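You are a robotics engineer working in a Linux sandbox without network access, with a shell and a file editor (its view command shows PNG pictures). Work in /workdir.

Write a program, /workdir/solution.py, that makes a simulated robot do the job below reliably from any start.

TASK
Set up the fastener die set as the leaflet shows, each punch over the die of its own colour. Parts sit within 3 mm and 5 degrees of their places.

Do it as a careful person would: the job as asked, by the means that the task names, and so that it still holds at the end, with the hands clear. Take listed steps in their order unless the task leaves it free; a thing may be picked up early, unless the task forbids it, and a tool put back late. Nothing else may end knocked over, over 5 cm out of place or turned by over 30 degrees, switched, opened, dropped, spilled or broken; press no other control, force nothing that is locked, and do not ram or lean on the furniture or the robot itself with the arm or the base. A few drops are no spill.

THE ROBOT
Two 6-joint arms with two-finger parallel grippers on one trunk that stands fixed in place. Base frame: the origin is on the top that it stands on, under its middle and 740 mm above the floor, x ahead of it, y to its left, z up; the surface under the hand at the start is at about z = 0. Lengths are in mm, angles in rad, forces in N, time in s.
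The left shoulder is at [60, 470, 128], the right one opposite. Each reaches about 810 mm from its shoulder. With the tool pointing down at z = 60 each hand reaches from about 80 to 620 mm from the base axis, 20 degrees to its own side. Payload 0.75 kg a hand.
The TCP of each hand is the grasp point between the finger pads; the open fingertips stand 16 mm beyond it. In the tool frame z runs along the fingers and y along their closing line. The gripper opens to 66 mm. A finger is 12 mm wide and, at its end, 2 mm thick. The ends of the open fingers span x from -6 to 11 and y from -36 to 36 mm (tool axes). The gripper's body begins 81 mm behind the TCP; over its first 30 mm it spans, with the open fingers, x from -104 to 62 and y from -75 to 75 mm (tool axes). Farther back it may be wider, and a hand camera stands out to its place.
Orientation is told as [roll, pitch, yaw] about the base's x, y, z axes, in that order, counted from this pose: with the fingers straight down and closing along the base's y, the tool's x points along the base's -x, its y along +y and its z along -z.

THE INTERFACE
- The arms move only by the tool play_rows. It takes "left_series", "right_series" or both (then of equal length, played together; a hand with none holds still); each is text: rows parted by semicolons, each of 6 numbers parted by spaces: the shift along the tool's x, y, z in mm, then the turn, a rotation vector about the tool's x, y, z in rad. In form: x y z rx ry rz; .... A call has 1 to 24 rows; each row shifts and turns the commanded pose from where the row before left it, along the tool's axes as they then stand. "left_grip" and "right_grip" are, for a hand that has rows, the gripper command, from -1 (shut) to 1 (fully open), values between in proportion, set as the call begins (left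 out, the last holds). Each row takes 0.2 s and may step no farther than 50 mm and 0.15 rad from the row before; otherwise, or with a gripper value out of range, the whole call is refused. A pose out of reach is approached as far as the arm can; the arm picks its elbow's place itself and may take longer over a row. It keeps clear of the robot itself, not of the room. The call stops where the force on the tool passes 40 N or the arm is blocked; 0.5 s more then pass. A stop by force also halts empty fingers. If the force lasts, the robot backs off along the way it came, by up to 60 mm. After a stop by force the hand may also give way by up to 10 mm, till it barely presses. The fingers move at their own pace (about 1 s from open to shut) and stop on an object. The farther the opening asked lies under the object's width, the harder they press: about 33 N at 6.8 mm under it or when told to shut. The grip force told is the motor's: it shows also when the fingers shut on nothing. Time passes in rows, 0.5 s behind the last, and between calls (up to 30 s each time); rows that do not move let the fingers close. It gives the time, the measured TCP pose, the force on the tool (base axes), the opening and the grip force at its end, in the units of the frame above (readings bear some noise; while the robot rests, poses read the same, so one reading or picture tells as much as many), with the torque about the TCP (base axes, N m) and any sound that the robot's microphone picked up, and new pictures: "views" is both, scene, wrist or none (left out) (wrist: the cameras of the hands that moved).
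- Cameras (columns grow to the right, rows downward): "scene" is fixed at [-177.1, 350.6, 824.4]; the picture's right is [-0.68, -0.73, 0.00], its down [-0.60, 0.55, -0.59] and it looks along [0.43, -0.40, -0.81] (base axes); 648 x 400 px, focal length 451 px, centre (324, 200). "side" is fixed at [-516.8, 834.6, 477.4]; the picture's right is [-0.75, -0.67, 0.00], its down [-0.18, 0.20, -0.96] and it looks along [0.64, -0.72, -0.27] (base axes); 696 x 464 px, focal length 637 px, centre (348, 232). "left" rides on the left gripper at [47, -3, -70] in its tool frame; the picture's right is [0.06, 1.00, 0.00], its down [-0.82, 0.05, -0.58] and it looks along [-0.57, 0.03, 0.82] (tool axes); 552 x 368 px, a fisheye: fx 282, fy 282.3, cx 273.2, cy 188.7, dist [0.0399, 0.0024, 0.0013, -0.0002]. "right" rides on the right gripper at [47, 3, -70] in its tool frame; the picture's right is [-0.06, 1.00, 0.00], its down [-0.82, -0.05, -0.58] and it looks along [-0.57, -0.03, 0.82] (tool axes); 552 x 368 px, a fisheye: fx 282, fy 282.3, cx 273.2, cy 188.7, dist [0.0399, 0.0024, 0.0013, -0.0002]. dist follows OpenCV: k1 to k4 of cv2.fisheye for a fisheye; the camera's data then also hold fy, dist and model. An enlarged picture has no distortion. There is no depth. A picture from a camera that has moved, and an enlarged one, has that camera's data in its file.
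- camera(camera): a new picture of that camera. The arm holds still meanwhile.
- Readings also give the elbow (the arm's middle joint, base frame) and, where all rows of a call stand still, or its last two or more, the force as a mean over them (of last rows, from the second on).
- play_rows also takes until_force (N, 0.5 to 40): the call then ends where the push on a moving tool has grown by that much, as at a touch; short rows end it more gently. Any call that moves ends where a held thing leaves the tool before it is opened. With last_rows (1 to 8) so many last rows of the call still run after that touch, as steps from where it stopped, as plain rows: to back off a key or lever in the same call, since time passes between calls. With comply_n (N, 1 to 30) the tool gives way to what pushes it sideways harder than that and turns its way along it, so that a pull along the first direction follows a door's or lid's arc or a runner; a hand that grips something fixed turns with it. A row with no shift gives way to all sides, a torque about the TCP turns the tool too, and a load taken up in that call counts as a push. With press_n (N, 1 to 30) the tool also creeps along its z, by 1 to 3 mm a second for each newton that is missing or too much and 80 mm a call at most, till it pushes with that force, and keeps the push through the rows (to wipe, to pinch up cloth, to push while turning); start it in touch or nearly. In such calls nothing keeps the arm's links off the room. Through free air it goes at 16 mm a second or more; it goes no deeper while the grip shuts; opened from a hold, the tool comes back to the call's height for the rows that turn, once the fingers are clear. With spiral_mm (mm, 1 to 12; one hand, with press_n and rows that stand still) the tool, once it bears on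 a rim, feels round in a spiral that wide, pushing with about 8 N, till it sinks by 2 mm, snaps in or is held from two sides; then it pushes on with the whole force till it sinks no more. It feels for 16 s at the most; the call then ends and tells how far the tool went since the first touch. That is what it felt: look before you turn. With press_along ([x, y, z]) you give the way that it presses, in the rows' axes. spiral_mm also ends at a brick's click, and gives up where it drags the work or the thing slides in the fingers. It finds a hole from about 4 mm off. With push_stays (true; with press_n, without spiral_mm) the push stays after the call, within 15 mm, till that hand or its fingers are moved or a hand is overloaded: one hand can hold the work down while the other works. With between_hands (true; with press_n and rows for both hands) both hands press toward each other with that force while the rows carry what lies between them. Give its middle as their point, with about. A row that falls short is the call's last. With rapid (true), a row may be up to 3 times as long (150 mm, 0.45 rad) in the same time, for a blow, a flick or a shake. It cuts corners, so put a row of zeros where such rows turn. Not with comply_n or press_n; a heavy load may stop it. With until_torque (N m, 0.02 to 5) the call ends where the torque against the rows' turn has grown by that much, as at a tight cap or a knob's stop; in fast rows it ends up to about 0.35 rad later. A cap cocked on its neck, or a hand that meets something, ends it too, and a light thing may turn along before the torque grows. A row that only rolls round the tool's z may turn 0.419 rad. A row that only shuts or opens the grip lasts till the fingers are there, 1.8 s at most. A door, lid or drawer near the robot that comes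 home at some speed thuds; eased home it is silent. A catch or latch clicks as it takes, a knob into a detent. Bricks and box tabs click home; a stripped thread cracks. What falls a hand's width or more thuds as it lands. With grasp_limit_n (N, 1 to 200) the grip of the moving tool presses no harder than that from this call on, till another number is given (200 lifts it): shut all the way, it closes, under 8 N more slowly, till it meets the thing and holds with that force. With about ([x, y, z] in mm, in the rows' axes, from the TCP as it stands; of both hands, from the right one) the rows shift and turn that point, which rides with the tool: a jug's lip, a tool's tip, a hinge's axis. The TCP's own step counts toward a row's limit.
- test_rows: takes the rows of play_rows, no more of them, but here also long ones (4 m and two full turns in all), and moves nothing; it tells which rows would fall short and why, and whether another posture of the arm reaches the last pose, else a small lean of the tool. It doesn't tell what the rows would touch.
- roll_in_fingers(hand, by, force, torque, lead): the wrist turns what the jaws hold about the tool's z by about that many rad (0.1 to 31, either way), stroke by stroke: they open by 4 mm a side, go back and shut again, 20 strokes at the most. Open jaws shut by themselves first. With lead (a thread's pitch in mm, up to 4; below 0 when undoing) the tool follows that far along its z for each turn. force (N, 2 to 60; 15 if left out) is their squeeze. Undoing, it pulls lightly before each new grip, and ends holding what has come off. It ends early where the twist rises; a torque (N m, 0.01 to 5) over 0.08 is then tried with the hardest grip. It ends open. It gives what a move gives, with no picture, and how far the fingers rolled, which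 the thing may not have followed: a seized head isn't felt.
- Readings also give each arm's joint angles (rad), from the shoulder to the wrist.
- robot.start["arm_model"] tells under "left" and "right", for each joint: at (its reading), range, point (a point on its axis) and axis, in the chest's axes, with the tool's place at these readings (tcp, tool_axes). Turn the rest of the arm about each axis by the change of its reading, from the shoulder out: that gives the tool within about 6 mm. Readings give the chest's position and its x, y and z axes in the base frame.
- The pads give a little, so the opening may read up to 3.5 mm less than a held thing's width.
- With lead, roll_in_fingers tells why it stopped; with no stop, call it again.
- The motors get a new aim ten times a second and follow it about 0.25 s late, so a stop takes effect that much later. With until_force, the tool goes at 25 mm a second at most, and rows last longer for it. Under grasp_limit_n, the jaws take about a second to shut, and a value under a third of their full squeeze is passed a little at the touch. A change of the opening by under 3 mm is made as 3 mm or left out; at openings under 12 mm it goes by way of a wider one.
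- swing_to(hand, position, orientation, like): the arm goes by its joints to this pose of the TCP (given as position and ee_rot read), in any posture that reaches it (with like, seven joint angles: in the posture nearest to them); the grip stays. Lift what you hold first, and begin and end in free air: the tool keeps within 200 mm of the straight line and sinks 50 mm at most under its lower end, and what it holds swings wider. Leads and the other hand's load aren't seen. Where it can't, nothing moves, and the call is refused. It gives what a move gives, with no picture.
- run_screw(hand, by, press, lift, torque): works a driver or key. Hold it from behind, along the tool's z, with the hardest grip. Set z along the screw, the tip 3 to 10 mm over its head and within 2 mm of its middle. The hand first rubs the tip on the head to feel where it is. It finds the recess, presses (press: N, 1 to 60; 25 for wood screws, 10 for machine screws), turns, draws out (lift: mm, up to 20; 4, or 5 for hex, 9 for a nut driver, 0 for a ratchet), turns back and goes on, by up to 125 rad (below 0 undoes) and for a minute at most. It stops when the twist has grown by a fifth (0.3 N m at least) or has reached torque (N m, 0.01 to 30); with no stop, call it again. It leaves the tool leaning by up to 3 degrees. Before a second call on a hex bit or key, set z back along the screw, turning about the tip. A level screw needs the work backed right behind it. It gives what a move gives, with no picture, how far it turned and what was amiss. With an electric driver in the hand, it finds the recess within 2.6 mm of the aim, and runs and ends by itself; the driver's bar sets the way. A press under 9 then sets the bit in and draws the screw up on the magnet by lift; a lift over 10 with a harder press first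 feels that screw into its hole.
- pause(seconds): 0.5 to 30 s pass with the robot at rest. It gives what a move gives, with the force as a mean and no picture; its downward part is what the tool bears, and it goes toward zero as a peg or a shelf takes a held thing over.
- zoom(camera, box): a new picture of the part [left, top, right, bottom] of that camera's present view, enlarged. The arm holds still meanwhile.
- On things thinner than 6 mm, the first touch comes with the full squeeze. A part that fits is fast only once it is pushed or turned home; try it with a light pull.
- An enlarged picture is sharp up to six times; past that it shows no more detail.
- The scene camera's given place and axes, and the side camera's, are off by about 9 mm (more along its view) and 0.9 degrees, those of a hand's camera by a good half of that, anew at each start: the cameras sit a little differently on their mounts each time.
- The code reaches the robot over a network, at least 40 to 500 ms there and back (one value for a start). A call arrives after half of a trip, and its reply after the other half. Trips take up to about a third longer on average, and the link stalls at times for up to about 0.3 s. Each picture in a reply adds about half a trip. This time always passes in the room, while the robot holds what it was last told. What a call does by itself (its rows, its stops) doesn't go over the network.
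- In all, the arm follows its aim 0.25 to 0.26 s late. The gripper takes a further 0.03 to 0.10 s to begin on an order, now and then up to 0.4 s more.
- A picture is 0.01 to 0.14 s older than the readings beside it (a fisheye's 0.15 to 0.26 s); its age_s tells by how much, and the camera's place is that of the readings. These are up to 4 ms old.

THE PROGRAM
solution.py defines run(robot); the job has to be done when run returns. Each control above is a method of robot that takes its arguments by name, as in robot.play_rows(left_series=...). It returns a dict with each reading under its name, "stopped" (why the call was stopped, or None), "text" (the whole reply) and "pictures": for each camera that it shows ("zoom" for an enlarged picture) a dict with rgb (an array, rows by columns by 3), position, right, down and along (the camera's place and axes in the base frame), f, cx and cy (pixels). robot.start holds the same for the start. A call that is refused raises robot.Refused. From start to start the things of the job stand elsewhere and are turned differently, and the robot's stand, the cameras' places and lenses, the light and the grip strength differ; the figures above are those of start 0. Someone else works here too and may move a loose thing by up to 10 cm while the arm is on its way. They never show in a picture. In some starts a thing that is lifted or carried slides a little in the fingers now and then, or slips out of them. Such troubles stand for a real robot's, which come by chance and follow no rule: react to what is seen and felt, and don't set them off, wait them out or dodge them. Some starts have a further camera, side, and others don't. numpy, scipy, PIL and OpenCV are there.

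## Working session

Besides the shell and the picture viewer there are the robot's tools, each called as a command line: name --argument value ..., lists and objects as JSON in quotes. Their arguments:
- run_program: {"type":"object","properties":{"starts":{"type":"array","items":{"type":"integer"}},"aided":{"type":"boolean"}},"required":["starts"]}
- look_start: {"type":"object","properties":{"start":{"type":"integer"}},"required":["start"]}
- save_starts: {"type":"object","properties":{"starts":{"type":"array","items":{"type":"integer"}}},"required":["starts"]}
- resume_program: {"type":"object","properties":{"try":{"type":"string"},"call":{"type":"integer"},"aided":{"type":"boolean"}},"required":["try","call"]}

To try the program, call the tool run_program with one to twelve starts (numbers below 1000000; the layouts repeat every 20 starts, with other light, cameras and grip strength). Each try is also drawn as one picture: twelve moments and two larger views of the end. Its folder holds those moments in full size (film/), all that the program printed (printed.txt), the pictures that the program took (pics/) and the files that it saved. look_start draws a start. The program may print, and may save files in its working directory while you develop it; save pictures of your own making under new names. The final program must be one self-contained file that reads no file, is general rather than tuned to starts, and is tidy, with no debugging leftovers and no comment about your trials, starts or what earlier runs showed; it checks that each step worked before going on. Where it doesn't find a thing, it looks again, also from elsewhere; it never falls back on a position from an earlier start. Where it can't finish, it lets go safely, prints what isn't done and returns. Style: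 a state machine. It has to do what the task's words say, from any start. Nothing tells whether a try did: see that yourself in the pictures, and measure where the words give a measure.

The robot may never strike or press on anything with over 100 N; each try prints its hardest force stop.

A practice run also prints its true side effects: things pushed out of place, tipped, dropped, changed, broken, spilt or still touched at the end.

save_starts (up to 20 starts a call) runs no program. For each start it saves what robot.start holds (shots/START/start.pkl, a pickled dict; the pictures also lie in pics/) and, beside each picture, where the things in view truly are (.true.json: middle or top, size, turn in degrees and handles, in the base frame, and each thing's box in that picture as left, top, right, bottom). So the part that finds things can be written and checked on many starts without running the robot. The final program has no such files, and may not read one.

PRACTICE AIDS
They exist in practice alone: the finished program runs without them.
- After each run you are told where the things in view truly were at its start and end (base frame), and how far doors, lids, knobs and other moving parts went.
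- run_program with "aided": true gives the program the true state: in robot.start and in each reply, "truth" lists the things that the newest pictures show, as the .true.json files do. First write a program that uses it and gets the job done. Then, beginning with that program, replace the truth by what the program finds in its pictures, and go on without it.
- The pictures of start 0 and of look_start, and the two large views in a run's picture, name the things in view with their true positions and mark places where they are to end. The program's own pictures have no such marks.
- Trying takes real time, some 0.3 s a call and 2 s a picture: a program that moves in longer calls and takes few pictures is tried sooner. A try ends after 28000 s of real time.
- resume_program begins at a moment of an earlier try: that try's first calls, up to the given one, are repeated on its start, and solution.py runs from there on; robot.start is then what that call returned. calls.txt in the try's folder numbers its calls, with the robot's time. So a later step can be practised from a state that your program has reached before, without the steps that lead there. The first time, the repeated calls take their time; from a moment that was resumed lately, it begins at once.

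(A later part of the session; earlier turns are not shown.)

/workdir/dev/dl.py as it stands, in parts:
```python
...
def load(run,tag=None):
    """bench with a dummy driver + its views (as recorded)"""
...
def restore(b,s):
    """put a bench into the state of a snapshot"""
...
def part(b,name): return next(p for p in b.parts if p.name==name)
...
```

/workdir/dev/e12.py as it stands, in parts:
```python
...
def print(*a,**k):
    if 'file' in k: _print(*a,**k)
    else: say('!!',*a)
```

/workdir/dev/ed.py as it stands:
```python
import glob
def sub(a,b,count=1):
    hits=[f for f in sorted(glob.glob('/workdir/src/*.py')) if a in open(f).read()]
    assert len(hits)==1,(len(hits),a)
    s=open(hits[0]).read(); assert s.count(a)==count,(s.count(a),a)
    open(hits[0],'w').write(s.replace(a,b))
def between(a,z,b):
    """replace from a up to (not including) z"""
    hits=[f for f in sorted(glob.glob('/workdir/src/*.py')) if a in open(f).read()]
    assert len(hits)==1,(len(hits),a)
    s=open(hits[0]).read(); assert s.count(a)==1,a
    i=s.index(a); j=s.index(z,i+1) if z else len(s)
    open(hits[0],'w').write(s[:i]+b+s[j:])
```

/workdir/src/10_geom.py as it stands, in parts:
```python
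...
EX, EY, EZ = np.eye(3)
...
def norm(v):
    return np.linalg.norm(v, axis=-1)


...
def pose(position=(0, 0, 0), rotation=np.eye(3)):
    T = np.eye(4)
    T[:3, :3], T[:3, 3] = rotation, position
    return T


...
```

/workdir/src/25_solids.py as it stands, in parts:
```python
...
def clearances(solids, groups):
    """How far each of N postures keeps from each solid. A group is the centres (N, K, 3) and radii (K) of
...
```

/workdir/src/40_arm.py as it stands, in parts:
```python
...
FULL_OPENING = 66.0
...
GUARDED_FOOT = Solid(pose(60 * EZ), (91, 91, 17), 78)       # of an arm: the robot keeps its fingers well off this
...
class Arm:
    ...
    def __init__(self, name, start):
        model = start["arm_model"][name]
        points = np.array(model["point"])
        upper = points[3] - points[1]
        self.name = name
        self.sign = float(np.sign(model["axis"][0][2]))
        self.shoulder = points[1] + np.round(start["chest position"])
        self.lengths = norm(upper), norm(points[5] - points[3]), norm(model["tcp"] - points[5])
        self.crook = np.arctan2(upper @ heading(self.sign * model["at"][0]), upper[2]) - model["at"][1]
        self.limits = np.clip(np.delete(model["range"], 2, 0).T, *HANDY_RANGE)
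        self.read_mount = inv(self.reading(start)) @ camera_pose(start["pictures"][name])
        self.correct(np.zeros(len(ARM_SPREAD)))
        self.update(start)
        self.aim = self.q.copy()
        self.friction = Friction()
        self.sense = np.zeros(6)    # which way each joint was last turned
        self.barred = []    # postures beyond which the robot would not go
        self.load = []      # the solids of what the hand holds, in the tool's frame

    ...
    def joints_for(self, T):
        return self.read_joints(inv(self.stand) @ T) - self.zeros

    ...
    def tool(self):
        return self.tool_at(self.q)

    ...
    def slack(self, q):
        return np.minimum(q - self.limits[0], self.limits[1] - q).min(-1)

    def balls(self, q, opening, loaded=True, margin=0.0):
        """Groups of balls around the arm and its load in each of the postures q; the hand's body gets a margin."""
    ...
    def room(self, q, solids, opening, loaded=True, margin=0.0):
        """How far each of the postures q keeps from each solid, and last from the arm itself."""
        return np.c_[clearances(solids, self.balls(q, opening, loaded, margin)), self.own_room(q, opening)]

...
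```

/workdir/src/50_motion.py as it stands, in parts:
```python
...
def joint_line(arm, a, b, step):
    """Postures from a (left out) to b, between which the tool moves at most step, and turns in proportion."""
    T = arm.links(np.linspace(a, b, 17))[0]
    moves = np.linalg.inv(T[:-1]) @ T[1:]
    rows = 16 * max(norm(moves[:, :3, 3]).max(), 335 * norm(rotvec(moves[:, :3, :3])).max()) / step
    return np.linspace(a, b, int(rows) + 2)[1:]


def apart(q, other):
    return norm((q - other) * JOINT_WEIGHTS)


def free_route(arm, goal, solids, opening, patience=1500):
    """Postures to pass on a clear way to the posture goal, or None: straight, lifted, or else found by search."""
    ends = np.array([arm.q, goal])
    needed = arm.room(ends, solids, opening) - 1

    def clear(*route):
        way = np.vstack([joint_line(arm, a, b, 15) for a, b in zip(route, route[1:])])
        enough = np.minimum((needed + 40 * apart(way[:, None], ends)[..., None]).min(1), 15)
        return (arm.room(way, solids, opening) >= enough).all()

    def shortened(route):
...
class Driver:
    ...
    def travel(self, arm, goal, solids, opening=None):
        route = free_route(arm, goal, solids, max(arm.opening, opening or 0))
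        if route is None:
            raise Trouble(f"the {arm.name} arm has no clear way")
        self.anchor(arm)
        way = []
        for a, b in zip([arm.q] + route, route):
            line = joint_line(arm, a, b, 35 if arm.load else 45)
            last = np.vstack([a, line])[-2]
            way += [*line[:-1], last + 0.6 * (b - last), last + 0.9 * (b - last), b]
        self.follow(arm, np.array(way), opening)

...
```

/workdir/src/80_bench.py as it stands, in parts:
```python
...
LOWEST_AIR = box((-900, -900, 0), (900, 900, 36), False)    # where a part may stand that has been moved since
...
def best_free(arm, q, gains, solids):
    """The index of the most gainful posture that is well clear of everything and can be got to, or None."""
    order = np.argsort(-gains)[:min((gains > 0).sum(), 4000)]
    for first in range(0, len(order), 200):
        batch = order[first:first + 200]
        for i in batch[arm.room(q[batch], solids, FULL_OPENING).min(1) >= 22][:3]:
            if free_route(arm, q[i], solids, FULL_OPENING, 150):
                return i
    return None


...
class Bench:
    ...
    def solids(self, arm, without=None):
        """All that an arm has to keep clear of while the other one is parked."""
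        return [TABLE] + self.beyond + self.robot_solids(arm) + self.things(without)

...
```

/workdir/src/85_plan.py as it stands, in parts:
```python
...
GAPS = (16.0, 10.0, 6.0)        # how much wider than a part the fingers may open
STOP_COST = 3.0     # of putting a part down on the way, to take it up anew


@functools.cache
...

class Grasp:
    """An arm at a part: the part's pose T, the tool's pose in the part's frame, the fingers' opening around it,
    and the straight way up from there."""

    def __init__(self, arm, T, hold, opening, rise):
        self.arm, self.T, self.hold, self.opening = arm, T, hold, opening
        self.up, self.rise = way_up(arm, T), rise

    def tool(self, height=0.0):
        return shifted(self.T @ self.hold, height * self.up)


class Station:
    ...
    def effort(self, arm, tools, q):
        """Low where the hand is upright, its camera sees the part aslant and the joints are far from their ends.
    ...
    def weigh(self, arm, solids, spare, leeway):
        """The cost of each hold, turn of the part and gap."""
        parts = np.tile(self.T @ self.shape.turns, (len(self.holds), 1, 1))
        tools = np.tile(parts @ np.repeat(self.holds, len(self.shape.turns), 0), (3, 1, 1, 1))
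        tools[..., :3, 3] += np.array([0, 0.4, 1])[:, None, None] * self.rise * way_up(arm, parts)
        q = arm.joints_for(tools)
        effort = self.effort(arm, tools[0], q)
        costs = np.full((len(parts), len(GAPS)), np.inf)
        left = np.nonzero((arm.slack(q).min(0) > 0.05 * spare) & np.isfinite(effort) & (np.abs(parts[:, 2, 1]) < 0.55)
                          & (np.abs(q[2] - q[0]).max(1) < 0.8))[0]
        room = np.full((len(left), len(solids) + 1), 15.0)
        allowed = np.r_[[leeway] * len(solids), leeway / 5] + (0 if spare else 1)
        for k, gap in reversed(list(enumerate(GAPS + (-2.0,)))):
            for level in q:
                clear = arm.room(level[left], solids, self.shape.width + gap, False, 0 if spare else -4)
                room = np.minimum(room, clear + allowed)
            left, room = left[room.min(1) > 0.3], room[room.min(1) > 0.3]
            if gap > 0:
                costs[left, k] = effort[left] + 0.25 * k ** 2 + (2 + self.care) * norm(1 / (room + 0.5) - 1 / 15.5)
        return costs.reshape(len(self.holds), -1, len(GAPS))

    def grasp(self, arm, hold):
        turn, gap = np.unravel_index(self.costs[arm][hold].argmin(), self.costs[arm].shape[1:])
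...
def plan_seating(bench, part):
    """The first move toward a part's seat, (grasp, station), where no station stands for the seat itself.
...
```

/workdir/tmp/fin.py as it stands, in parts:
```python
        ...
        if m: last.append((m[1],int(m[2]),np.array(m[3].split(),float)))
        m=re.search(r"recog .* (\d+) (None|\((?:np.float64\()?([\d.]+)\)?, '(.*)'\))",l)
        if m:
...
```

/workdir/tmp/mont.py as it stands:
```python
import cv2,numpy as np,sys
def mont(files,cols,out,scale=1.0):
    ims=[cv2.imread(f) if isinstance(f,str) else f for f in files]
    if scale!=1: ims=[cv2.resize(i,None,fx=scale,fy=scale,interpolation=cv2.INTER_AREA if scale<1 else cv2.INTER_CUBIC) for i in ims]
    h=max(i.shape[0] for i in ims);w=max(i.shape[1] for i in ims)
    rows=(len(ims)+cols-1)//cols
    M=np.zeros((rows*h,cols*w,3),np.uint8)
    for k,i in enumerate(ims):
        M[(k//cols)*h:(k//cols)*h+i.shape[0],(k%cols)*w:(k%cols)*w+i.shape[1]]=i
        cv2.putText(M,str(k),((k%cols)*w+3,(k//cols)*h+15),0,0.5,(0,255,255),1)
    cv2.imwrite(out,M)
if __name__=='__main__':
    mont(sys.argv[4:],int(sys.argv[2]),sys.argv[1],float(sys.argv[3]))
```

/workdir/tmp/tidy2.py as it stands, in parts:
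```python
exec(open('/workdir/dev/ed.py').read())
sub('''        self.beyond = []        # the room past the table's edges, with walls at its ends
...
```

run_program --starts '[417,408,437,402,406]' --aided true

```text
start 417: the program ran to its end; ended at 995 s after 627 calls; force stops 0; side effects: none; picture: runs/023_start417/film.png
truly, at the start (base frame, mm): snap die middle [226.0, 45.0, 12.0], turned 50.0 degrees; snap punch middle [530.0, -317.0, 19.0], turned 28.0 degrees; eyelet die middle [96.0, -80.0, 12.0], turned 129.0 degrees; eyelet punch middle [325.0, -211.0, 19.0], turned 111.0 degrees; rivet die middle [88.0, 128.0, 12.0], turned 34.0 degrees; rivet punch middle [303.0, -80.0, 19.0], turned -104.0 degrees; die spring middle [305.0, -162.0, 20.0], turned 34.0 degrees; die spring middle [-2.0, 129.0, 20.0], turned -79.0 degrees; punch plate middle [351.0, -436.0, 18.0], turned 175.0 degrees; punch holder middle [417.0, -276.0, 17.0], turned -45.0 degrees; plate rest middle [287.0, -439.0, 6.0], turned -18.0 degrees; leaflet middle [493.0, -13.0, 133.0], turned -41.0 degrees
truly, at the end (base frame, mm): snap die middle [167.0, -152.0, 24.0], turned 111.0 degrees; snap punch middle [166.0, -153.0, 72.0], turned 123.0 degrees; eyelet die middle [191.0, -177.0, 24.0], turned 133.0 degrees; eyelet punch middle [191.0, -177.0, 72.0], turned -158.0 degrees; rivet die middle [215.0, -200.0, 24.0], turned 11.0 degrees; rivet punch middle [214.0, -201.0, 72.0], turned -27.0 degrees; die spring middle [239.0, -225.0, 42.0], turned 69.0 degrees; die spring middle [143.0, -128.0, 42.0], turned -161.0 degrees; punch plate middle [191.0, -177.0, 69.0], turned -45.0 degrees; plate rest middle [286.0, -439.0, 6.0], turned -18.0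 degrees; punch holder middle [417.0, -276.0, 17.0], turned -45.0 degrees
INSERT: the left spring did not slide into its seat
The die set is set up.

start 408: the program ran to its end; ended at 1648 s after 977 calls; force stops 0; side effects: none; picture: runs/023_start408/film.png
truly, at the start (base frame, mm): snap die middle [34.0, 100.0, 12.0], turned 111.0 degrees; snap punch middle [53.0, -350.0, 19.0], turned -123.0 degrees; eyelet die middle [284.0, 34.0, 12.0], turned 146.0 degrees; eyelet punch middle [110.0, 23.0, 31.0], turned 100.0 degrees; rivet die middle [163.0, 244.0, 12.0], turned -13.0 degrees; rivet punch middle [181.0, -4.0, 19.0], turned -22.0 degrees; die spring middle [163.0, 168.0, 20.0], turned -33.0 degrees; die spring middle [-47.0, 163.0, 20.0], turned 10.0 degrees; punch plate middle [69.0, -119.0, 18.0], turned -19.0 degrees; punch holder middle [200.0, -240.0, 17.0], turned -90.0 degrees; leaflet middle [434.0, -83.0, 133.0], turned -96.0 degrees
truly, at the end (base frame, mm): snap die middle [110.0, 24.0, 24.0], turned 101.0 degrees; snap punch middle [110.0, 24.0, 72.0], turned -125.0 degrees; eyelet die middle [110.0, -10.0, 24.0], turned 144.0 degrees; eyelet punch middle [110.0, -11.0, 72.0], turned 101.0 degrees; rivet die middle [110.0, -44.0, 24.0], turned -35.0 degrees; rivet punch middle [110.0, -45.0, 72.0], turned -9.0 degrees; die spring middle [110.0, -77.0, 42.0], turned 81.0 degrees; die spring middle [110.0, 58.0, 42.0], turned 39.0 degrees; punch plate middle [110.0, -10.0, 69.0], turned 90.0 degrees; punch holder middle [200.0, -240.0, 17.0], turned -90.0 degrees; plate rest middle [100.0, -270.0, 6.0], turned -90.0 degrees
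APPROACH: the snap die is not where it was
No way was found to bring the punch plate to its seat.
No way was found to bring the snap punch to its seat.
No way was found to bring the snap punch to its seat.
GRASP: something holds the right hand back
No way was found to bring the snap punch to its seat.
The die set is set up.

start 437: the program ran to its end; ended at 927 s after 551 calls; force stops 0; side effects: none; picture: runs/023_start437/film.png
truly, at the start (base frame, mm): snap die middle [226.0, 45.0, 12.0], turned 50.0 degrees; snap punch middle [530.0, -317.0, 19.0], turned 28.0 degrees; eyelet die middle [96.0, -80.0, 12.0], turned 129.0 degrees; eyelet punch middle [325.0, -211.0, 19.0], turned 111.0 degrees; rivet die middle [88.0, 128.0, 12.0], turned 34.0 degrees; rivet punch middle [303.0, -80.0, 19.0], turned -104.0 degrees; die spring middle [305.0, -162.0, 20.0], turned 34.0 degrees; die spring middle [-2.0, 129.0, 20.0], turned -79.0 degrees; punch plate middle [351.0, -436.0, 18.0], turned 175.0 degrees; plate rest middle [287.0, -439.0, 6.0], turned -18.0 degrees; punch holder middle [417.0, -276.0, 17.0], turned -45.0 degrees; leaflet middle [673.0, 305.0, 133.0], turned 135.0 degrees; reel cheek middle [693.0, 608.0, 9.0], turned 135.0 degrees; leaflet middle [493.0, -13.0, 133.0], turned -41.0 degrees; scrap tray middle [643.0, 743.0, 11.0], turned 135.0 degrees
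truly, at the end (base frame, mm): snap die middle [167.0, -153.0, 24.0], turned 108.0 degrees; snap punch middle [167.0, -152.0, 72.0], turned -13.0 degrees; eyelet die middle [191.0, -177.0, 24.0], turned 133.0 degrees; eyelet punch middle [191.0, -176.0, 72.0], turned -169.0 degrees; rivet die middle [215.0, -201.0, 24.0], turned -108.0 degrees; rivet punch middle [215.0, -200.0, 72.0], turned -44.0 degrees; die spring middle [240.0, -225.0, 42.0], turned 71.0 degrees; die spring middle [143.0, -128.0, 42.0], turned -156.0 degrees; punch plate middle [191.0, -176.0, 69.0], turned -45.0 degrees; plate rest middle [287.0, -439.0, 6.0], turned -18.0 degrees; punch holder middle [417.0, -276.0, 17.0], turned -45.0 degrees
The die set is set up.

start 402: the program ran to its end; ended at 990 s after 617 calls; force stops 0; side effects: none; picture: runs/023_start402/film.png
truly, at the start (base frame, mm): snap die middle [178.0, 332.0, 12.0], turned 155.0 degrees; snap punch middle [247.0, -407.0, 19.0], turned -100.0 degrees; eyelet die middle [264.0, 220.0, 12.0], turned 161.0 degrees; eyelet punch middle [88.0, 6.0, 16.0], turned -74.0 degrees; rivet die middle [174.0, -51.0, 12.0], turned 119.0 degrees; rivet punch middle [162.0, -118.0, 19.0], turned 117.0 degrees; die spring middle [133.0, 192.0, 20.0], turned -150.0 degrees; die spring middle [60.0, 95.0, 20.0], turned 90.0 degrees; punch plate middle [57.0, -288.0, 16.0], turned 29.0 degrees; leaflet middle [364.0, -62.0, 133.0], turned -91.0 degrees; punch holder middle [200.0, -340.0, 17.0], turned -90.0 degrees; plate rest middle [92.0, -312.0, 6.0], turned -89.0 degrees
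truly, at the end (base frame, mm): snap die middle [110.0, -76.0, 24.0], turned -85.0 degrees; snap punch middle [110.0, -76.0, 72.0], turned -24.0 degrees; eyelet die middle [110.0, -110.0, 24.0], turned -156.0 degrees; eyelet punch middle [110.0, -110.0, 72.0], turned 161.0 degrees; rivet die middle [110.0, -144.0, 24.0], turned -152.0 degrees; rivet punch middle [110.0, -144.0, 72.0], turned 14.0 degrees; die spring middle [110.0, -178.0, 42.0], turned 73.0 degrees; die spring middle [110.0, -42.0, 42.0], turned 94.0 degrees; punch plate middle [110.0, -110.0, 69.0], turned 90.0 degrees; punch holder middle [200.0, -340.0, 17.0], turned -90.0 degrees; plate rest middle [92.0, -312.0, 6.0], turned -89.0 degrees
The die set is set up.

start 406: the program ran to its end; ended at 2502 s after 1466 calls; force stops 0; side effects: none; picture: runs/023_start406/film.png
truly, at the start (base frame, mm): snap die middle [152.0, 231.0, 12.0], turned -70.0 degrees; snap punch middle [331.0, -458.0, 19.0], turned 84.0 degrees; eyelet die middle [446.0, -167.0, 12.0], turned 82.0 degrees; eyelet punch middle [246.0, -262.0, 31.0], turned 29.0 degrees; rivet die middle [143.0, -56.0, 12.0], turned 148.0 degrees; rivet punch middle [358.0, -281.0, 19.0], turned 145.0 degrees; die spring middle [229.0, -120.0, 20.0], turned 79.0 degrees; die spring middle [185.0, 56.0, 20.0], turned 160.0 degrees; punch plate middle [232.0, -318.0, 7.0], turned -42.0 degrees; punch holder middle [417.0, -276.0, 17.0], turned -45.0 degrees; plate rest middle [368.0, -368.0, 6.0], turned -45.0 degrees; leaflet middle [673.0, 305.0, 133.0], turned 135.0 degrees; leaflet middle [386.0, 108.0, 133.0], turned -45.0 degrees; reel cheek middle [693.0, 608.0, 9.0], turned 135.0 degrees; scrap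 tray middle [643.0, 742.0, 11.0], turned 135.0 degrees
truly, at the end (base frame, mm): snap die middle [206.0, 300.0, 12.0], turned -72.0 degrees; snap punch middle [331.0, -458.0, 19.0], turned 84.0 degrees; eyelet die middle [446.0, -167.0, 12.0], turned 82.0 degrees; eyelet punch middle [246.0, -262.0, 31.0], turned 29.0 degrees; rivet die middle [143.0, -56.0, 12.0], turned 148.0 degrees; rivet punch middle [358.0, -281.0, 19.0], turned 145.0 degrees; die spring middle [229.0, -120.0, 20.0], turned 79.0 degrees; die spring middle [185.0, 56.0, 20.0], turned 160.0 degrees; punch plate middle [232.0, -318.0, 7.0], turned -42.0 degrees; plate rest middle [368.0, -368.0, 6.0], turned -45.0 degrees; punch holder middle [417.0, -276.0, 17.0], turned -45.0 degrees; leaflet middle [386.0, 108.0, 133.0], turned -45.0 degrees
GRASP: the fingers did not close on the snap die
APPROACH: the left arm has no clear way
APPROACH: the left arm has no clear way
APPROACH: the left arm has no clear way
APPROACH: the left arm has no clear way
APPROACH: the left arm has no clear way
APPROACH: the left arm has no clear way
APPROACH: the left arm has no clear way
APPROACH: the left arm has no clear way
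APPROACH: the left arm has no clear way
APPROACH: the left arm has no clear way
APPROACH: the left arm has no clear way
APPROACH: the left arm has no clear way
APPROACH: the left arm has no clear way
APPROACH: the left arm has no clear way
APPROACH: the left arm has no clear way
APPROACH: the left arm has no clear way
APPROACH: the left arm has no clear way
APPROACH: the left arm has no clear way
APPROACH: the left arm has no clear way
APPROACH: the left arm has no clear way
APPROACH: the left arm has no clear way
APPROACH: the left arm has no clear way
APPROACH: the left arm has no clear way
APPROACH: the left arm has no clear way
APPROACH: the left arm has no clear way
APPROACH: the left arm has no clear way
APPROACH: the left arm has no clear way
APPROACH: the left arm has no clear way
APPROACH: the left arm has no clear way
Not in place: snap die, eyelet die, rivet die, left spring, right spring, punch plate, snap punch, eyelet punch, rivet punch.
```

```bash
cd /workdir && cat dev/dl.py; cat tmp/p8.py; grep -n -v "recog\|finish \|learn" runs/023_start406/say.txt | sed -n 1,60p | cut -c1-330
```

```text
import glob,json,pickle,sys,os,time
for _f in sorted(glob.glob('/workdir/src/*.py')): exec(compile(open(_f).read(),_f,'exec'))
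sys.path.insert(0,'/workdir/tmp')
from mont import mont
np.set_printoptions(precision=2,suppress=True,linewidth=170)
def loadpic(fn):
    d=json.load(open(fn.replace('.png','.json'))); d['rgb']=cv2.imread(fn)[:,:,::-1]; return d
def zooms(run):
    """(file, last readings, kwargs) for each zoom in an explib log"""
    L=pickle.load(open(run+'/log.pkl','rb')); fs=sorted(glob.glob(run+'/pics/*_zoom.png'),key=lambda f:int(os.path.basename(f).split('_')[0])); out=[]; last=None
    for n,k,d in L:
        if 'left_position' in d: last=d
        if n=='zoom': out.append((fs[len(out)],last,k))
    return out
def draw(view,model,T,im=None,col=(0,0,255),k=1):
    if im is None: im=cv2.resize(view.rgb[:,:,::-1],None,fx=k,fy=k,interpolation=cv2.INTER_CUBIC)
    for u in project_edges(view,model,T)[1]:
        if abs(u).max()<5000: cv2.circle(im,tuple((((u+.5)*k-.5)*16).round().astype(int).tolist()),16,col,-1,cv2.LINE_AA,4)
    return im
def shapefit(make,params,data,iters=6,spread=[10,10,10,.05,.05,.05],widths=(2,1.5,1.2,1,1,1,1,1,1,1,1,1)):
    """make(params)->model(eye)->(edges,visible mask); data: [[view,T]]"""
    names=list(params)
    for it in range(iters):
        H=np.eye(len(names))*0.5; g=np.zeros(len(names)); sup=[]
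        m=make(params)
        def vis(eye):
            e,k=m(eye); return e[k]
        for d in data:
            v=d[0]; f=refine(v,vis,d[1],spread,2); d[1]=T=f.T; sup.append(f.support)
            eye=apply(inv(T),v.T[:3,3]); e,k=m(eye)
            P,uv,n=project_edges(v,vis,T)
            Js=np.array([((v.project(apply(T,make({**params,a:params[a]+.01})(eye)[0][k,:3]))-uv)*n).sum(1)/.01 for a in names]).T
            S=np.diag(spread) if np.ndim(spread)==1 else spread
            Jp=np.array([((v.project(apply(nudged(T,c*1e-3),e[k,:3]))-uv)*n).sum(1)/1e-3 for c in S.T]).T
            o,s=v.edges_across(uv,n,6); near=s*np.exp(-.5*(o/widths[it])**2); t=near.sum(1); aim=(near*o).sum(1)/(t+1e-9); w=t/(t+.15)
            A=Jp.T@(Jp*w[:,None])+np.eye(Jp.shape[1]); C=Js.T@(Jp*w[:,None]); Ai=np.linalg.inv(A)
            H+=Js.T@(Js*w[:,None])-C@Ai@C.T; g+=Js.T@(w*aim)-C@Ai@(Jp.T@(w*aim))
        st=np.linalg.solve(H,g); params={a:float(params[a]+x) for a,x in zip(names,st)}
    print(np.mean(sup).round(3),{a:round(x,2) for a,x in params.items()})
    return params
def aims(run,name):
    """per call: index, control, aims of rows, q after"""
    L=pickle.load(open(run+'/log.pkl','rb')); st=L[0][2]; a=Arm(name,st); out=[]; C=None
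    for i,(n,k,d) in enumerate(L):
        if 'left_position' not in d: continue
        a.update(d); A=[]
        if n=='swing_to' and k['hand']==name: C=pose(k['position'],Rotation.from_euler('xyz',k['orientation']).as_matrix()@TOOL_DOWN); A=[a.read_joints(C)]
        elif n=='play_rows' and name+'_series' in k:
            for r in k[name+'_series'].split(';'):
                r=np.array(r.split(),float); C=C@pose(r[:3],rot(r[3:])); A.append(a.read_joints(C))
        elif C is not None: A=[a.read_joints(C)]
        if A: out.append((i,n,np.array(A),a.q.copy(),d))
    return a,out
def truth(s):
    out=[]
    for f in glob.glob(f'/workdir/shots/{s%20}/pics/*.true.json'):
        for t in json.load(open(f))['things']:
            if not any(o['name']==t['name'] and norm(np.array(o['centre'])-t['centre'])<3 for o in out): out.append(t)
    return out
def load(run,tag=None):
    """bench with a dummy driver + its views (as recorded)"""
    L=pickle.load(open(run+'/log.pkl','rb')); V,E=pickle.load(open(run+'/views.pkl','rb'))
    class R: start=L[0][2]
    for h in ('left','right'):
        f=sorted(glob.glob(run+'/pics/*_%s.png'%h)); R.start['pictures'][h]['rgb']=cv2.imread(f[0])[:,:,::-1] if f else np.zeros((368,552,3),np.uint8)
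    d=Driver(R); b=Bench(d); fs=sorted(glob.glob(run+'/pics/*_zoom.png'),key=lambda f:int(os.path.basename(f).split('_')[0])); out=[]
    for i,(f,m) in enumerate(zip(fs,V)):
        if tag is not None and not (i in tag if not isinstance(tag,str) else m['tag'].startswith(tag)): continue
        a=d.arms[m['arm']=='right']; v=View(loadpic(f),m['T'],d.table_tones[a]); v.arm=a; v.q=m['q']; v.index=i; v.tag=m['tag']; v.meta=m
        if 'hidden' in m: v.hidden=cv2.imdecode(m['hidden'],0)
        else:
            for h in finger_hulls(m['opening']): v.hide(apply(a.tool_at(v.q),h),.05*v.f)
            for s in b.robot_solids(a)+a.moving_solids(v.q)[:1]: v.hide(s.hull())
        out.append(v)
    return b,out,E
def bgr(v):
    im=v.rgb[:,:,::-1].copy(); im[cv2.morphologyEx(v.hidden,cv2.MORPH_GRADIENT,np.ones((2,2),np.uint8))>0]=(255,0,255); return im
def rtruth(run,last=False):
    """things seen during an aided run (first or last sighting)"""
    L=pickle.load(open(run+'/log.pkl','rb')); out=[]
    for n,k,d in (L[::-1] if last else L):
        for t in d.get('truth') or []:
            same=[o for o in out if o['name']==t['name']]
            if not same or t['name'] in('die spring','leaflet') and len(same)<2 and norm(np.array(same[0]['centre'])-t['centre'])>15: out.append(t)
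    return out
def loadcal(run,tag=None):
    b,V,E=load(run,tag); x,b.base=E['cal']
    for a,e in zip(b.arms,x[3:].reshape(2,-1)): a.correct(e*ARM_SPREAD)
    return b,V,E
def planrgb(V,z=0):
    tot=np.zeros(PLAN.shape,np.float32); c=np.zeros(PLAN.shape[:2]+(1,),np.float32)
    for v in V:
        uv=v.project(PLAN+z*EZ); s=v.shows(uv)[...,None]; tot+=sample(v.rgb,uv)[...,::-1]*s; c+=s
    return (tot/np.maximum(c,1)).astype(np.uint8)
def planpx(p): return tuple(int(round(x)) for x in (np.array(p[:2])-PLAN[0,0,:2])/PLAN_CELL)
def closeups(r):
    b,V,E=loadcal(r,'spot')
    for v in V:
        for so in LEAFLET.solids: v.hide(so.moved(E['leaflet']).hull(),5) if apply(inv(E['leaflet']@BOARD),v.T[:3,3])[1]>0 else 0
    return b,[[v for v in V if v.tag=='spot%02d'%k] for k in range(len(E['spots']))],E
def nm(t): return t['name'][:2]+t['name'].split()[1][:2]
def show(run,ids,out='tmp/v.png',cols=4,scale=.55):
    b,V,E=load(run,list(ids)); ims=[]
    for v in V:
        im=bgr(v); cv2.putText(im,'%d %s'%(v.index,v.tag),(5,25),0,.8,(0,255,255),2); ims.append(im)
    grid(ims,out,cols,scale)
def grid(ims,out='tmp/v.png',cols=4,scale=.55):
    ims=[cv2.resize(i,None,fx=scale,fy=scale,interpolation=cv2.INTER_AREA) for i in ims]
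    while len(ims)%cols: ims.append(ims[0]*0)
    cv2.imwrite(out,np.vstack([np.hstack(ims[i:i+cols]) for i in range(0,len(ims),cols)]))
def restore(b,s):
    """put a bench into the state of a snapshot"""
    if s['x'] is not None:
        for a,e in zip(b.arms,s['x'][3:].reshape(2,-1)): a.correct(e*ARM_SPREAD)
    b.base,b.leaflet,b.bare=s['base'],s['leaflet'],s['bare']; b.wood={p:s['wood'][p.name] for p in (HOLDER,REST) if p.name in s['wood']}
    b.beyond=[Solid(T,h,opaque=False) for T,h in s['beyond']]
    for p,(T,se) in zip(b.parts,s['parts']): p.T,p.seated=T,se
    for a,q in zip(b.arms,s['q']): a.q=q
    b.working=b.arms[s['working']=='right']
def snap_at(E,call): return [s for s in E['snaps'] if s['call']<call][-1]
def part(b,name): return next(p for p in b.parts if p.name==name)
def report(b,p,T,n=3):
    H=holds_of(p.shape,0)
    for arm in b.arms:
        sol=b.solids(arm,p); parts=np.tile(T@p.shape.turns,(len(H),1,1)); tools=parts@np.repeat(H,len(p.shape.turns),0); q=arm.joints_for(tools)
        ok=np.nonzero((arm.slack(q)>-.1)&(tools[:,2,2]<-.2))[0]
        if not len(ok): continue
        c=arm.room(q[ok],sol,p.shape.width+6,False); sol=sol+[GUARDED_FOOT]; o=np.argsort(-np.minimum(c.min(1),100*arm.slack(q[ok])))[:n]; k=len(p.shape.turns)
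        for i in o: print(arm.name,ok[i]//k//72,(ok[i]//k%72)*5-180,q[ok[i]],'slack %.2f'%arm.slack(q[ok[i]]),c[i].min().round(1),sol[c[i].argmin()].half)
exec(open('dev/dl.py').read())
b,V,E=load('runs/019_start308',[]); restore(b,snap_at(E,740)); p=part(b,'snap punch')
for lw in (0,2,4,6,8):
    b.leeway=lw; g,s=plan_seating(b,p)
    print(lw, g and ('beta %d'%np.degrees(np.arctan2(-g.hold[0,2],-g.hold[2,2])),g.opening,g.arm.own_room(g.arm.joints_for(np.array([g.tool(h) for h in (0,20,45)])),g.opening)), s and s.T[:3,3])
1:0 == FIND_BASE  t=0 cpu=0
3:9 == CALIBRATE  t=11 cpu=3
13:53 == SURVEY  t=108 cpu=7
14:138 == CALIBRATE  t=233 cpu=12
21:170 == FIND_PARTS  t=305 cpu=14
38:240   found snap die [144. 232.  11.] 0 eyelet die [ 443. -162.   12.] 0 rivet die [139. -56.  10.] 0 left spring [179.  58.  18.] 0 right spring [ 226. -118.   19.] 0 punch plate [ 230. -317.    6.] 1 snap punch [ 332. -455.   20.] 0 eyelet punch [ 244. -260.   31.] 0 rivet punch [ 356. -278.   19.] 0 ['punch holder', 'plate
39:240 == CHOOSE  t=408 cpu=28
40:240   plan snap die left beta -9 open 36.0 stop [200. -30.  12.]
41:240 == APPROACH snap die t=408 cpu=31
42:245   sight snap die v86 sup 0.72 seen 0.00 [-0.2 -0.9  0.1 -0.   0.  -0. ]
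43:245 == GRASP snap die t=420 cpu=32
44:246   straight z=52.0 [ 1.1 -0.1  0.  -0.2 -0.2  0.5] F [ 0.5 -0.1  3.4]
45:246   settle [ 1.1 -0.1  0.  -0.2 -0.2  0.5] F [ 0.5 -0.1  3.4]
46:247   straight z=28.0 [-0.  -0.2  0.3 -0.2 -0.   0. ] F [ 1.7 -1.   3.4]
47:247   settle [-0.  -0.2  0.3 -0.2 -0.   0. ] F [ 1.7 -1.   3.4]
48:249   grip 0 0.0
49:249 !! GRASP: the fingers did not close on the snap die
50:249 == RECOVER snap die t=428 cpu=32
51:252   grip 26.0 26.0
52:253   straight z=118.1 [-0.7  0.5 -1.3  0.3  0.3 -0.3] F [-1.3 -0.5 -4.3]
53:253 == SURVEY  t=435 cpu=32
54:272 == FIND_PARTS  t=460 cpu=33
57:292   found snap die [198. 299.  10.] 0 eyelet die [ 443. -162.   12.] 0 rivet die [139. -56.  10.] 0 left spring [179.  58.  18.] 0 right spring [ 226. -118.   19.] 0 punch plate [ 230. -317.    6.] 1 snap punch [ 332. -455.   20.] 0 eyelet punch [ 244. -260.   31.] 0 rivet punch [ 356. -278.   19.] 0 ['punch holder', 'plate
58:292 == CHOOSE  t=488 cpu=36
59:292   plan snap die left beta 5 open 36.0 stop [200. -30.  12.]
60:292 == APPROACH snap die t=488 cpu=38
61:292 !! APPROACH: the left arm has no clear way
62:292 == RECOVER snap die t=488 cpu=48
63:295   grip 66.0 66.0
64:295 == SURVEY  t=504 cpu=48
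65:325 == FIND_PARTS  t=554 cpu=50
68:344   found snap die [197. 301.  12.] 0 eyelet die [ 443. -162.   12.] 0 rivet die [139. -56.  10.] 0 left spring [179.  58.  18.] 0 right spring [ 226. -118.   19.] 0 punch plate [ 230. -317.    6.] 1 snap punch [ 332. -455.   20.] 0 eyelet punch [ 244. -260.   31.] 0 rivet punch [ 356. -278.   19.] 0 ['punch holder', 'plate
69:344 == CHOOSE  t=589 cpu=55
70:344   plan snap die left beta 5 open 36.0 stop [200. -30.  12.]
71:344 == APPROACH snap die t=589 cpu=59
72:344 !! APPROACH: the left arm has no clear way
73:344 == RECOVER snap die t=589 cpu=70
74:347   grip 66.0 66.0
75:347 == SURVEY  t=607 cpu=70
76:366 == FIND_PARTS  t=629 cpu=71
79:391   found snap die [197. 301.  12.] 0 eyelet die [ 443. -162.   12.] 0 rivet die [139. -56.  10.] 0 left spring [179.  58.  18.] 0 right spring [ 226. -118.   19.] 0 punch plate [ 230. -317.    6.] 1 snap punch [ 332. -455.   20.] 0 eyelet punch [ 244. -260.   31.] 0 rivet punch [ 356. -278.   19.] 0 ['punch holder', 'plate
80:391 == CHOOSE  t=673 cpu=74
81:391   plan snap die left beta 5 open 36.0 stop [200. -30.  12.]
82:391 == APPROACH snap die t=673 cpu=78
83:393 !! APPROACH: the left arm has no clear way
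84:393 == RECOVER snap die t=683 cpu=91
85:397   grip 66.0 66.0
86:397 == SURVEY  t=700 cpu=91
87:416 == FIND_PARTS  t=723 cpu=93
90:431   found snap die [197. 300.  11.] 0 eyelet die [ 443. -162.   12.] 0 rivet die [139. -56.  10.] 0 left spring [179.  58.  18.] 0 right spring [ 226. -118.   19.] 0 punch plate [ 230. -317.    6.] 1 snap punch [ 332. -455.   20.] 0 eyelet punch [ 244. -260.   31.] 0 rivet punch [ 356. -278.   19.] 0 ['punch holder', 'plate
91:431 == CHOOSE  t=744 cpu=96
92:431   plan snap die left beta 5 open 36.0 stop [200. -30.  12.]
93:431 == APPROACH snap die t=744 cpu=100
94:431 !! APPROACH: the left arm has no clear way
95:431 == RECOVER snap die t=744 cpu=113
96:434   grip 66.0 66.0
97:434 == SURVEY  t=765 cpu=113
98:453 == FIND_PARTS  t=788 cpu=115
101:465   found snap die [197. 300.  11.] 0 eyelet die [ 443. -162.   12.] 0 rivet die [139. -56.  10.] 0 left spring [179.  58.  18.] 0 right spring [ 226. -118.   19.] 0 punch plate [ 230. -317.    6.] 1 snap punch [ 332. -455.   20.] 0 eyelet punch [ 244. -260.   31.] 0 rivet punch [ 356. -278.   19.] 0 ['punch holder', 'plat
102:465 == CHOOSE  t=807 cpu=118
```

View /workdir/runs/023_start406/film.png

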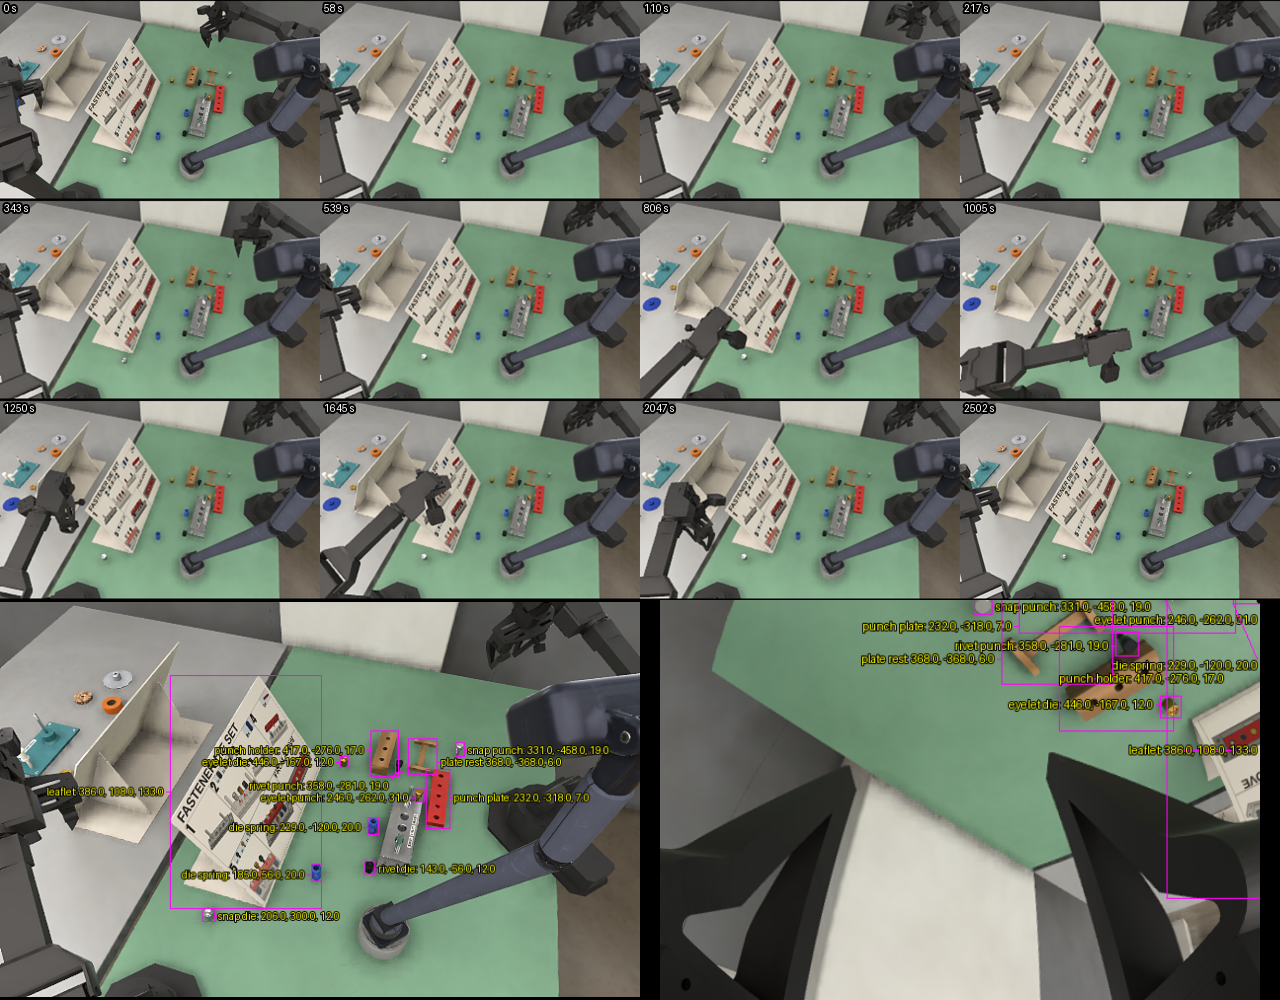

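```bash
cd /workdir && cat > tmp/r6.py <<'EOF'
exec(open('dev/dl.py').read())
b,V,E=load('runs/023_start406',[]); restore(b,[s for s in E['snaps'] if s['call']==344 and s['state']=='choose'][0]); p=part(b,'snap die')
g,s=plan_seating(b,p); a=g.arm
q=a.joints_for(g.tool(g.rise)); print(a.q,q,a.limits); print(g.tool(g.rise))
sol=b.solids(a)+[LOWEST_AIR]
for op in (66,36):
  for h in (0,45,70,100,150,200,250):
    q=a.joints_for(g.tool(h)); r=a.room(q[None],sol,op)[0]; o=np.argsort(r)[:3]
    print(op,h,q,'slack %.2f'%a.slack(q),[(i,r[i].round(1),(sol+[GUARDED_FOOT])[i].half.round()) for i in o if r[i]<20])
EOF
python tmp/r6.py | sed 's/np.int64//g;s/np.float64//g;s/array//g'
```

```text
[ 0.66  0.04  1.44 -0.17  1.83 -1.59] [ 0.78 -0.36  2.48  0.14  0.93  1.91] [[-3.05 -1.    0.55 -1.75  0.25 -3.05]
 [ 3.05  1.22  2.65  1.75  2.2   3.05]]
[[ -0.38  -0.92  -0.03 198.85]
 [ -0.92   0.38  -0.08 304.53]
 [  0.09  -0.    -1.    72.69]
 [  0.     0.     0.     1.  ]]
66 0 [ 0.78 -0.24  2.56  0.16  0.73  1.88] slack 0.09 [((54), (-20.1), ([900., 900.,  18.])), ((23), (8.8), ([210.,   2., 150.])), ((0), (12.0), ([2000., 2000.,  250.]))]
66 45 [ 0.78 -0.36  2.48  0.14  0.93  1.91] slack 0.17 [((23), (6.2), ([210.,   2., 150.]))]
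66 70 [ 0.78 -0.41  2.42  0.14  1.04  1.92] slack 0.23 [((23), (-5.6), ([210.,   2., 150.]))]
66 100 [ 0.78 -0.46  2.35  0.13  1.16  1.93] slack 0.30 [((23), (-19.9), ([210.,   2., 150.]))]
66 150 [ 0.78 -0.5   2.2   0.13  1.34  1.95] slack 0.45 [((23), (-10.9), ([210.,   2., 150.]))]
66 200 [ 0.78 -0.51  2.04  0.13  1.51  1.96] slack 0.49 [((23), (1.1), ([210.,   2., 150.]))]
66 250 [ 0.78 -0.49  1.86  0.13  1.67  1.98] slack 0.51 []
36 0 [ 0.78 -0.24  2.56  0.16  0.73  1.88] slack 0.09 [((54), (-20.1), ([900., 900.,  18.])), ((29), (8.1), ([10., 10., 11.])), ((23), (8.8), ([210.,   2., 150.]))]
36 45 [ 0.78 -0.36  2.48  0.14  0.93  1.91] slack 0.17 [((23), (6.2), ([210.,   2., 150.]))]
36 70 [ 0.78 -0.41  2.42  0.14  1.04  1.92] slack 0.23 [((23), (-5.6), ([210.,   2., 150.]))]
36 100 [ 0.78 -0.46  2.35  0.13  1.16  1.93] slack 0.30 [((23), (-19.9), ([210.,   2., 150.]))]
36 150 [ 0.78 -0.5   2.2   0.13  1.34  1.95] slack 0.45 [((23), (-10.9), ([210.,   2., 150.]))]
36 200 [ 0.78 -0.51  2.04  0.13  1.51  1.96] slack 0.49 [((23), (15.9), ([210.,   2., 150.]))]
36 250 [ 0.78 -0.49  1.86  0.13  1.67  1.98] slack 0.51 []
```

```bash
cd /workdir && cat tmp/mv.py; ls runs | tr '\n' ' '
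```

```text
exec(open('dev/dl.py').read())
RUNS={int(r[-3:])%20:r for r in sorted(glob.glob('runs/01[2-69]_*')+glob.glob('runs/02*')) if os.path.exists(r+'/views.pkl') and 'FIND_BASE' in open(r+'/say.txt').read()}
def fresh(run):
    fn='tmp/beyond_%s.pkl'%run[5:]
    V,E=pickle.load(open(run+'/views.pkl','rb')); s=[s for s in E['snaps'] if s['state']=='find_parts'][0]
    if not os.path.exists(fn):
        b,W,E=load(run,[i for i,m in enumerate(V) if m['tag']=='survey' and m['call']<s['call']+1]); restore(b,s); b.map_table(W); pickle.dump([(x.T,x.half) for x in b.beyond],open(fn,'wb'))
    b,W,E=load(run,[]); return b,E,[Solid(T,h,opaque=False) for T,h in pickle.load(open(fn,'rb'))]
if __name__=='__main__' and len(sys.argv)>1:
  rng=np.random.default_rng(int(sys.argv[1]))
  for k in sorted(RUNS)[int(sys.argv[1])%2::2]:
    b,E,by=fresh(RUNS[k]); out=[]
    for trial in range(10):
        restore(b,[s for s in E['snaps'] if s['state']=='choose'][0]); b.beyond=by
        i=5 if trial<5 else rng.choice([0,1,2,3,4,6,7,8]); p=b.parts[i]
        for x in b.parts[:i]: x.T,x.seated=b.seat_of(x),True
        for x in b.parts[i+1:]: x.T=None
        T0=p.T
        for _ in range(300):
            R=T0[:3,:3]; T=resting(p.shape,pose(T0[:3,3]+rng.uniform(40,100)*heading(rng.uniform(0,7)),turn_onto(R[:,2],EZ)@R))
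            pts=np.vstack([s.balls(6)[:,:3] for s in p.solids(T)])
            if distance_to(b.things(p)+TRUNK+[s for a in b.arms for s in a.stand_solids()],pts).min()>3: break
        else: continue
        p.T=T
        for lw in (0,4,8):
            b.leeway=lw; ok=any(np.isfinite(s.least.min()) for s in pick_stations(b,p))
            if ok: break
        out.append(str(lw) if ok else 'X')
        if not ok:
            print('  fail',k,p.name,T[:3,3].round(),'yaw %d'%np.degrees(np.arctan2(T[1,0],T[0,0])),'r',int(min(norm((T[:3,3]-a.shoulder)[:2]) for a in b.arms)),end=' '); report(b,p,T,1)
    print(k,*out,flush=True)
002_start8 003_start0 004_start0 004_start20 004_start40 005_start0 006_start0 006_start20 007_start20 008_start20 008_start40 009_start102 009_start108 009_start110 009_start111 009_start113 009_start115 010_start202 010_start203 010_start205 010_start208 010_start211 010_start213 010_start215 010_start217 011_start222 011_start226 011_start228 011_start230 011_start231 011_start232 011_start233 011_start234 011_start235 011_start239 012_start300 012_start303 013_start300 013_start302 013_start306 013_start311 013_start315 014_start303 015_start306 015_start308 015_start311 015_start312 015_start313 016_start306 016_start308 016_start311 016_start312 016_start313 017_start308 018_start308 019_start301 019_start304 019_start305 019_start307 019_start308 020_start309 020_start310 020_start314 020_start316 020_start328 021_start317 021_start318 021_start319 021_start320 022_start323 022_start329 022_start337 022_start339 023_start402 023_start406 023_start408 023_start417 023_start437 
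```

```bash
cd /workdir && cat > tmp/ed3.py <<'EOF'
exec(open('/workdir/dev/ed.py').read())
sub('''def free_route(arm, goal, solids, opening, patience=1500):
    """Postures to pass on a clear way to the posture goal, or None: straight, lifted, or else found by search."""
''','''def free_route(arm, goal, solids, opening, berth=15.0, patience=1500):
    """Postures to pass on a way to the posture goal, or None: straight, lifted, or else found by search.
    Except near its ends, the way gives the solids a berth of so many millimetres."""
''')
sub('''        enough = np.minimum((needed + 40 * apart(way[:, None], ends)[..., None]).min(1), 15)
''','''        enough = np.minimum((needed + berth / 0.375 * apart(way[:, None], ends)[..., None]).min(1), berth)
''')
sub('''np.vstack([joint_line(arm, a, b, 15) for a, b in zip(route, route[1:])])''','''np.vstack([joint_line(arm, a, b, berth) for a, b in zip(route, route[1:])])''')
sub('''free_route(arm, q[i], solids, FULL_OPENING, 150)''','''free_route(arm, q[i], solids, FULL_OPENING, patience=150)''')
sub('''        route = free_route(arm, goal, solids, max(arm.opening, opening or 0))
        if route is None:
            raise''','''        widest = max(arm.opening, opening or 0)
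        route = free_route(arm, goal, solids, widest) or free_route(arm, goal, solids, widest, berth=7.0)
        if route is None:
            arm.barred.append(goal)
            raise''')
sub('''        self.barred = []    # postures beyond which the robot would not go''','''        self.barred = []    # postures that the arm could not get to, or past''')
sub('''                costs[left, k] = effort[left] + 0.25 * k ** 2 + (2 + self.care) * norm(1 / (room + 0.5) - 1 / 15.5)
        return costs''','''                costs[left, k] = effort[left] + 0.25 * k ** 2 + (2 + self.care) * norm(1 / (room + 0.5) - 1 / 15.5)
        possible = np.isfinite(costs.min(1))
        costs[possible] += OVERHANG_COST * overhung(arm, tools[2, possible], solids, self.shape.width)[:, None]
        return costs''')
sub('''STOP_COST = 3.0     # of putting a part down on the way, to take it up anew
''','''STOP_COST = 3.0     # of putting a part down on the way, to take it up anew
OVERHANG_COST = 2.0     # of having to reach in under something
''')
sub('''class Grasp:
''','''def overhung(arm, tools, solids, opening):
    """For each of the tool's poses, whether the hand would meet one of the solids if it rose from there."""
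    q = [arm.joints_for(pose(rise * EZ) @ tools) for rise in (40, 90, 150)]
    return np.min([clearances(solids, arm.balls(level, opening, False)).min(1) for level in q], axis=0) < 3


class Grasp:
''')
EOF
python tmp/ed3.py; cat >> tmp/r6.py <<'EOF'
t=time.time(); q=a.joints_for(g.tool(g.rise)); print(free_route(a,q,sol,66),time.time()-t)
q=np.array([ 0.78,-0.36,2.48,0.14,0.93,1.91]); print(a.room(q[None],sol,66).min()); print(free_route(a,q,sol,66,7),time.time()-t)
EOF
python tmp/r6.py | sed 's/np.int64//g;s/np.float64//g;s/array//g' | grep -v "^36"
```

```text
[ 0.66  0.04  1.44 -0.17  1.83 -1.59] [ 1.56 -0.08  2.49 -0.69  1.2  -0.67] [[-3.05 -1.    0.55 -1.75  0.25 -3.05]
 [ 3.05  1.22  2.65  1.75  2.2   3.05]]
[[  0.63   0.46   0.63 188.8 ]
 [  0.33  -0.89   0.32 296.27]
 [  0.71   0.    -0.71  65.82]
 [  0.     0.     0.     1.  ]]
66 0 [ 1.56  0.08  2.52 -0.75  1.05 -0.52] slack 0.13 [((54), (-27.2), ([900., 900.,  18.])), ((23), (4.0), ([210.,   2., 150.])), ((0), (8.4), ([2000., 2000.,  250.]))]
66 45 [ 1.56 -0.08  2.49 -0.69  1.2  -0.67] slack 0.16 [((23), (1.9), ([210.,   2., 150.])), ((54), (17.4), ([900., 900.,  18.]))]
66 70 [ 1.56 -0.16  2.45 -0.67  1.28 -0.75] slack 0.20 [((23), (2.1), ([210.,   2., 150.]))]
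66 100 [ 1.56 -0.24  2.4  -0.65  1.38 -0.83] slack 0.25 [((23), (6.7), ([210.,   2., 150.]))]
66 150 [ 1.56 -0.33  2.3  -0.64  1.53 -0.96] slack 0.35 [((23), (13.8), ([210.,   2., 150.]))]
66 200 [ 1.56 -0.39  2.17 -0.65  1.67 -1.08] slack 0.48 []
66 250 [ 1.56 -0.41  2.02 -0.68  1.81 -1.19] slack 0.39 []
[([ 1.22, -0.12,  1.14, -0.65,  1.72, -0.06]), ([ 1.69, -0.15,  2.45, -0.55,  1.25, -0.76]), ([ 1.56, -0.08,  2.49, -0.69,  1.2 , -0.67])] 2.255462884902954
7.880273702816009
None 13.536189079284668
```

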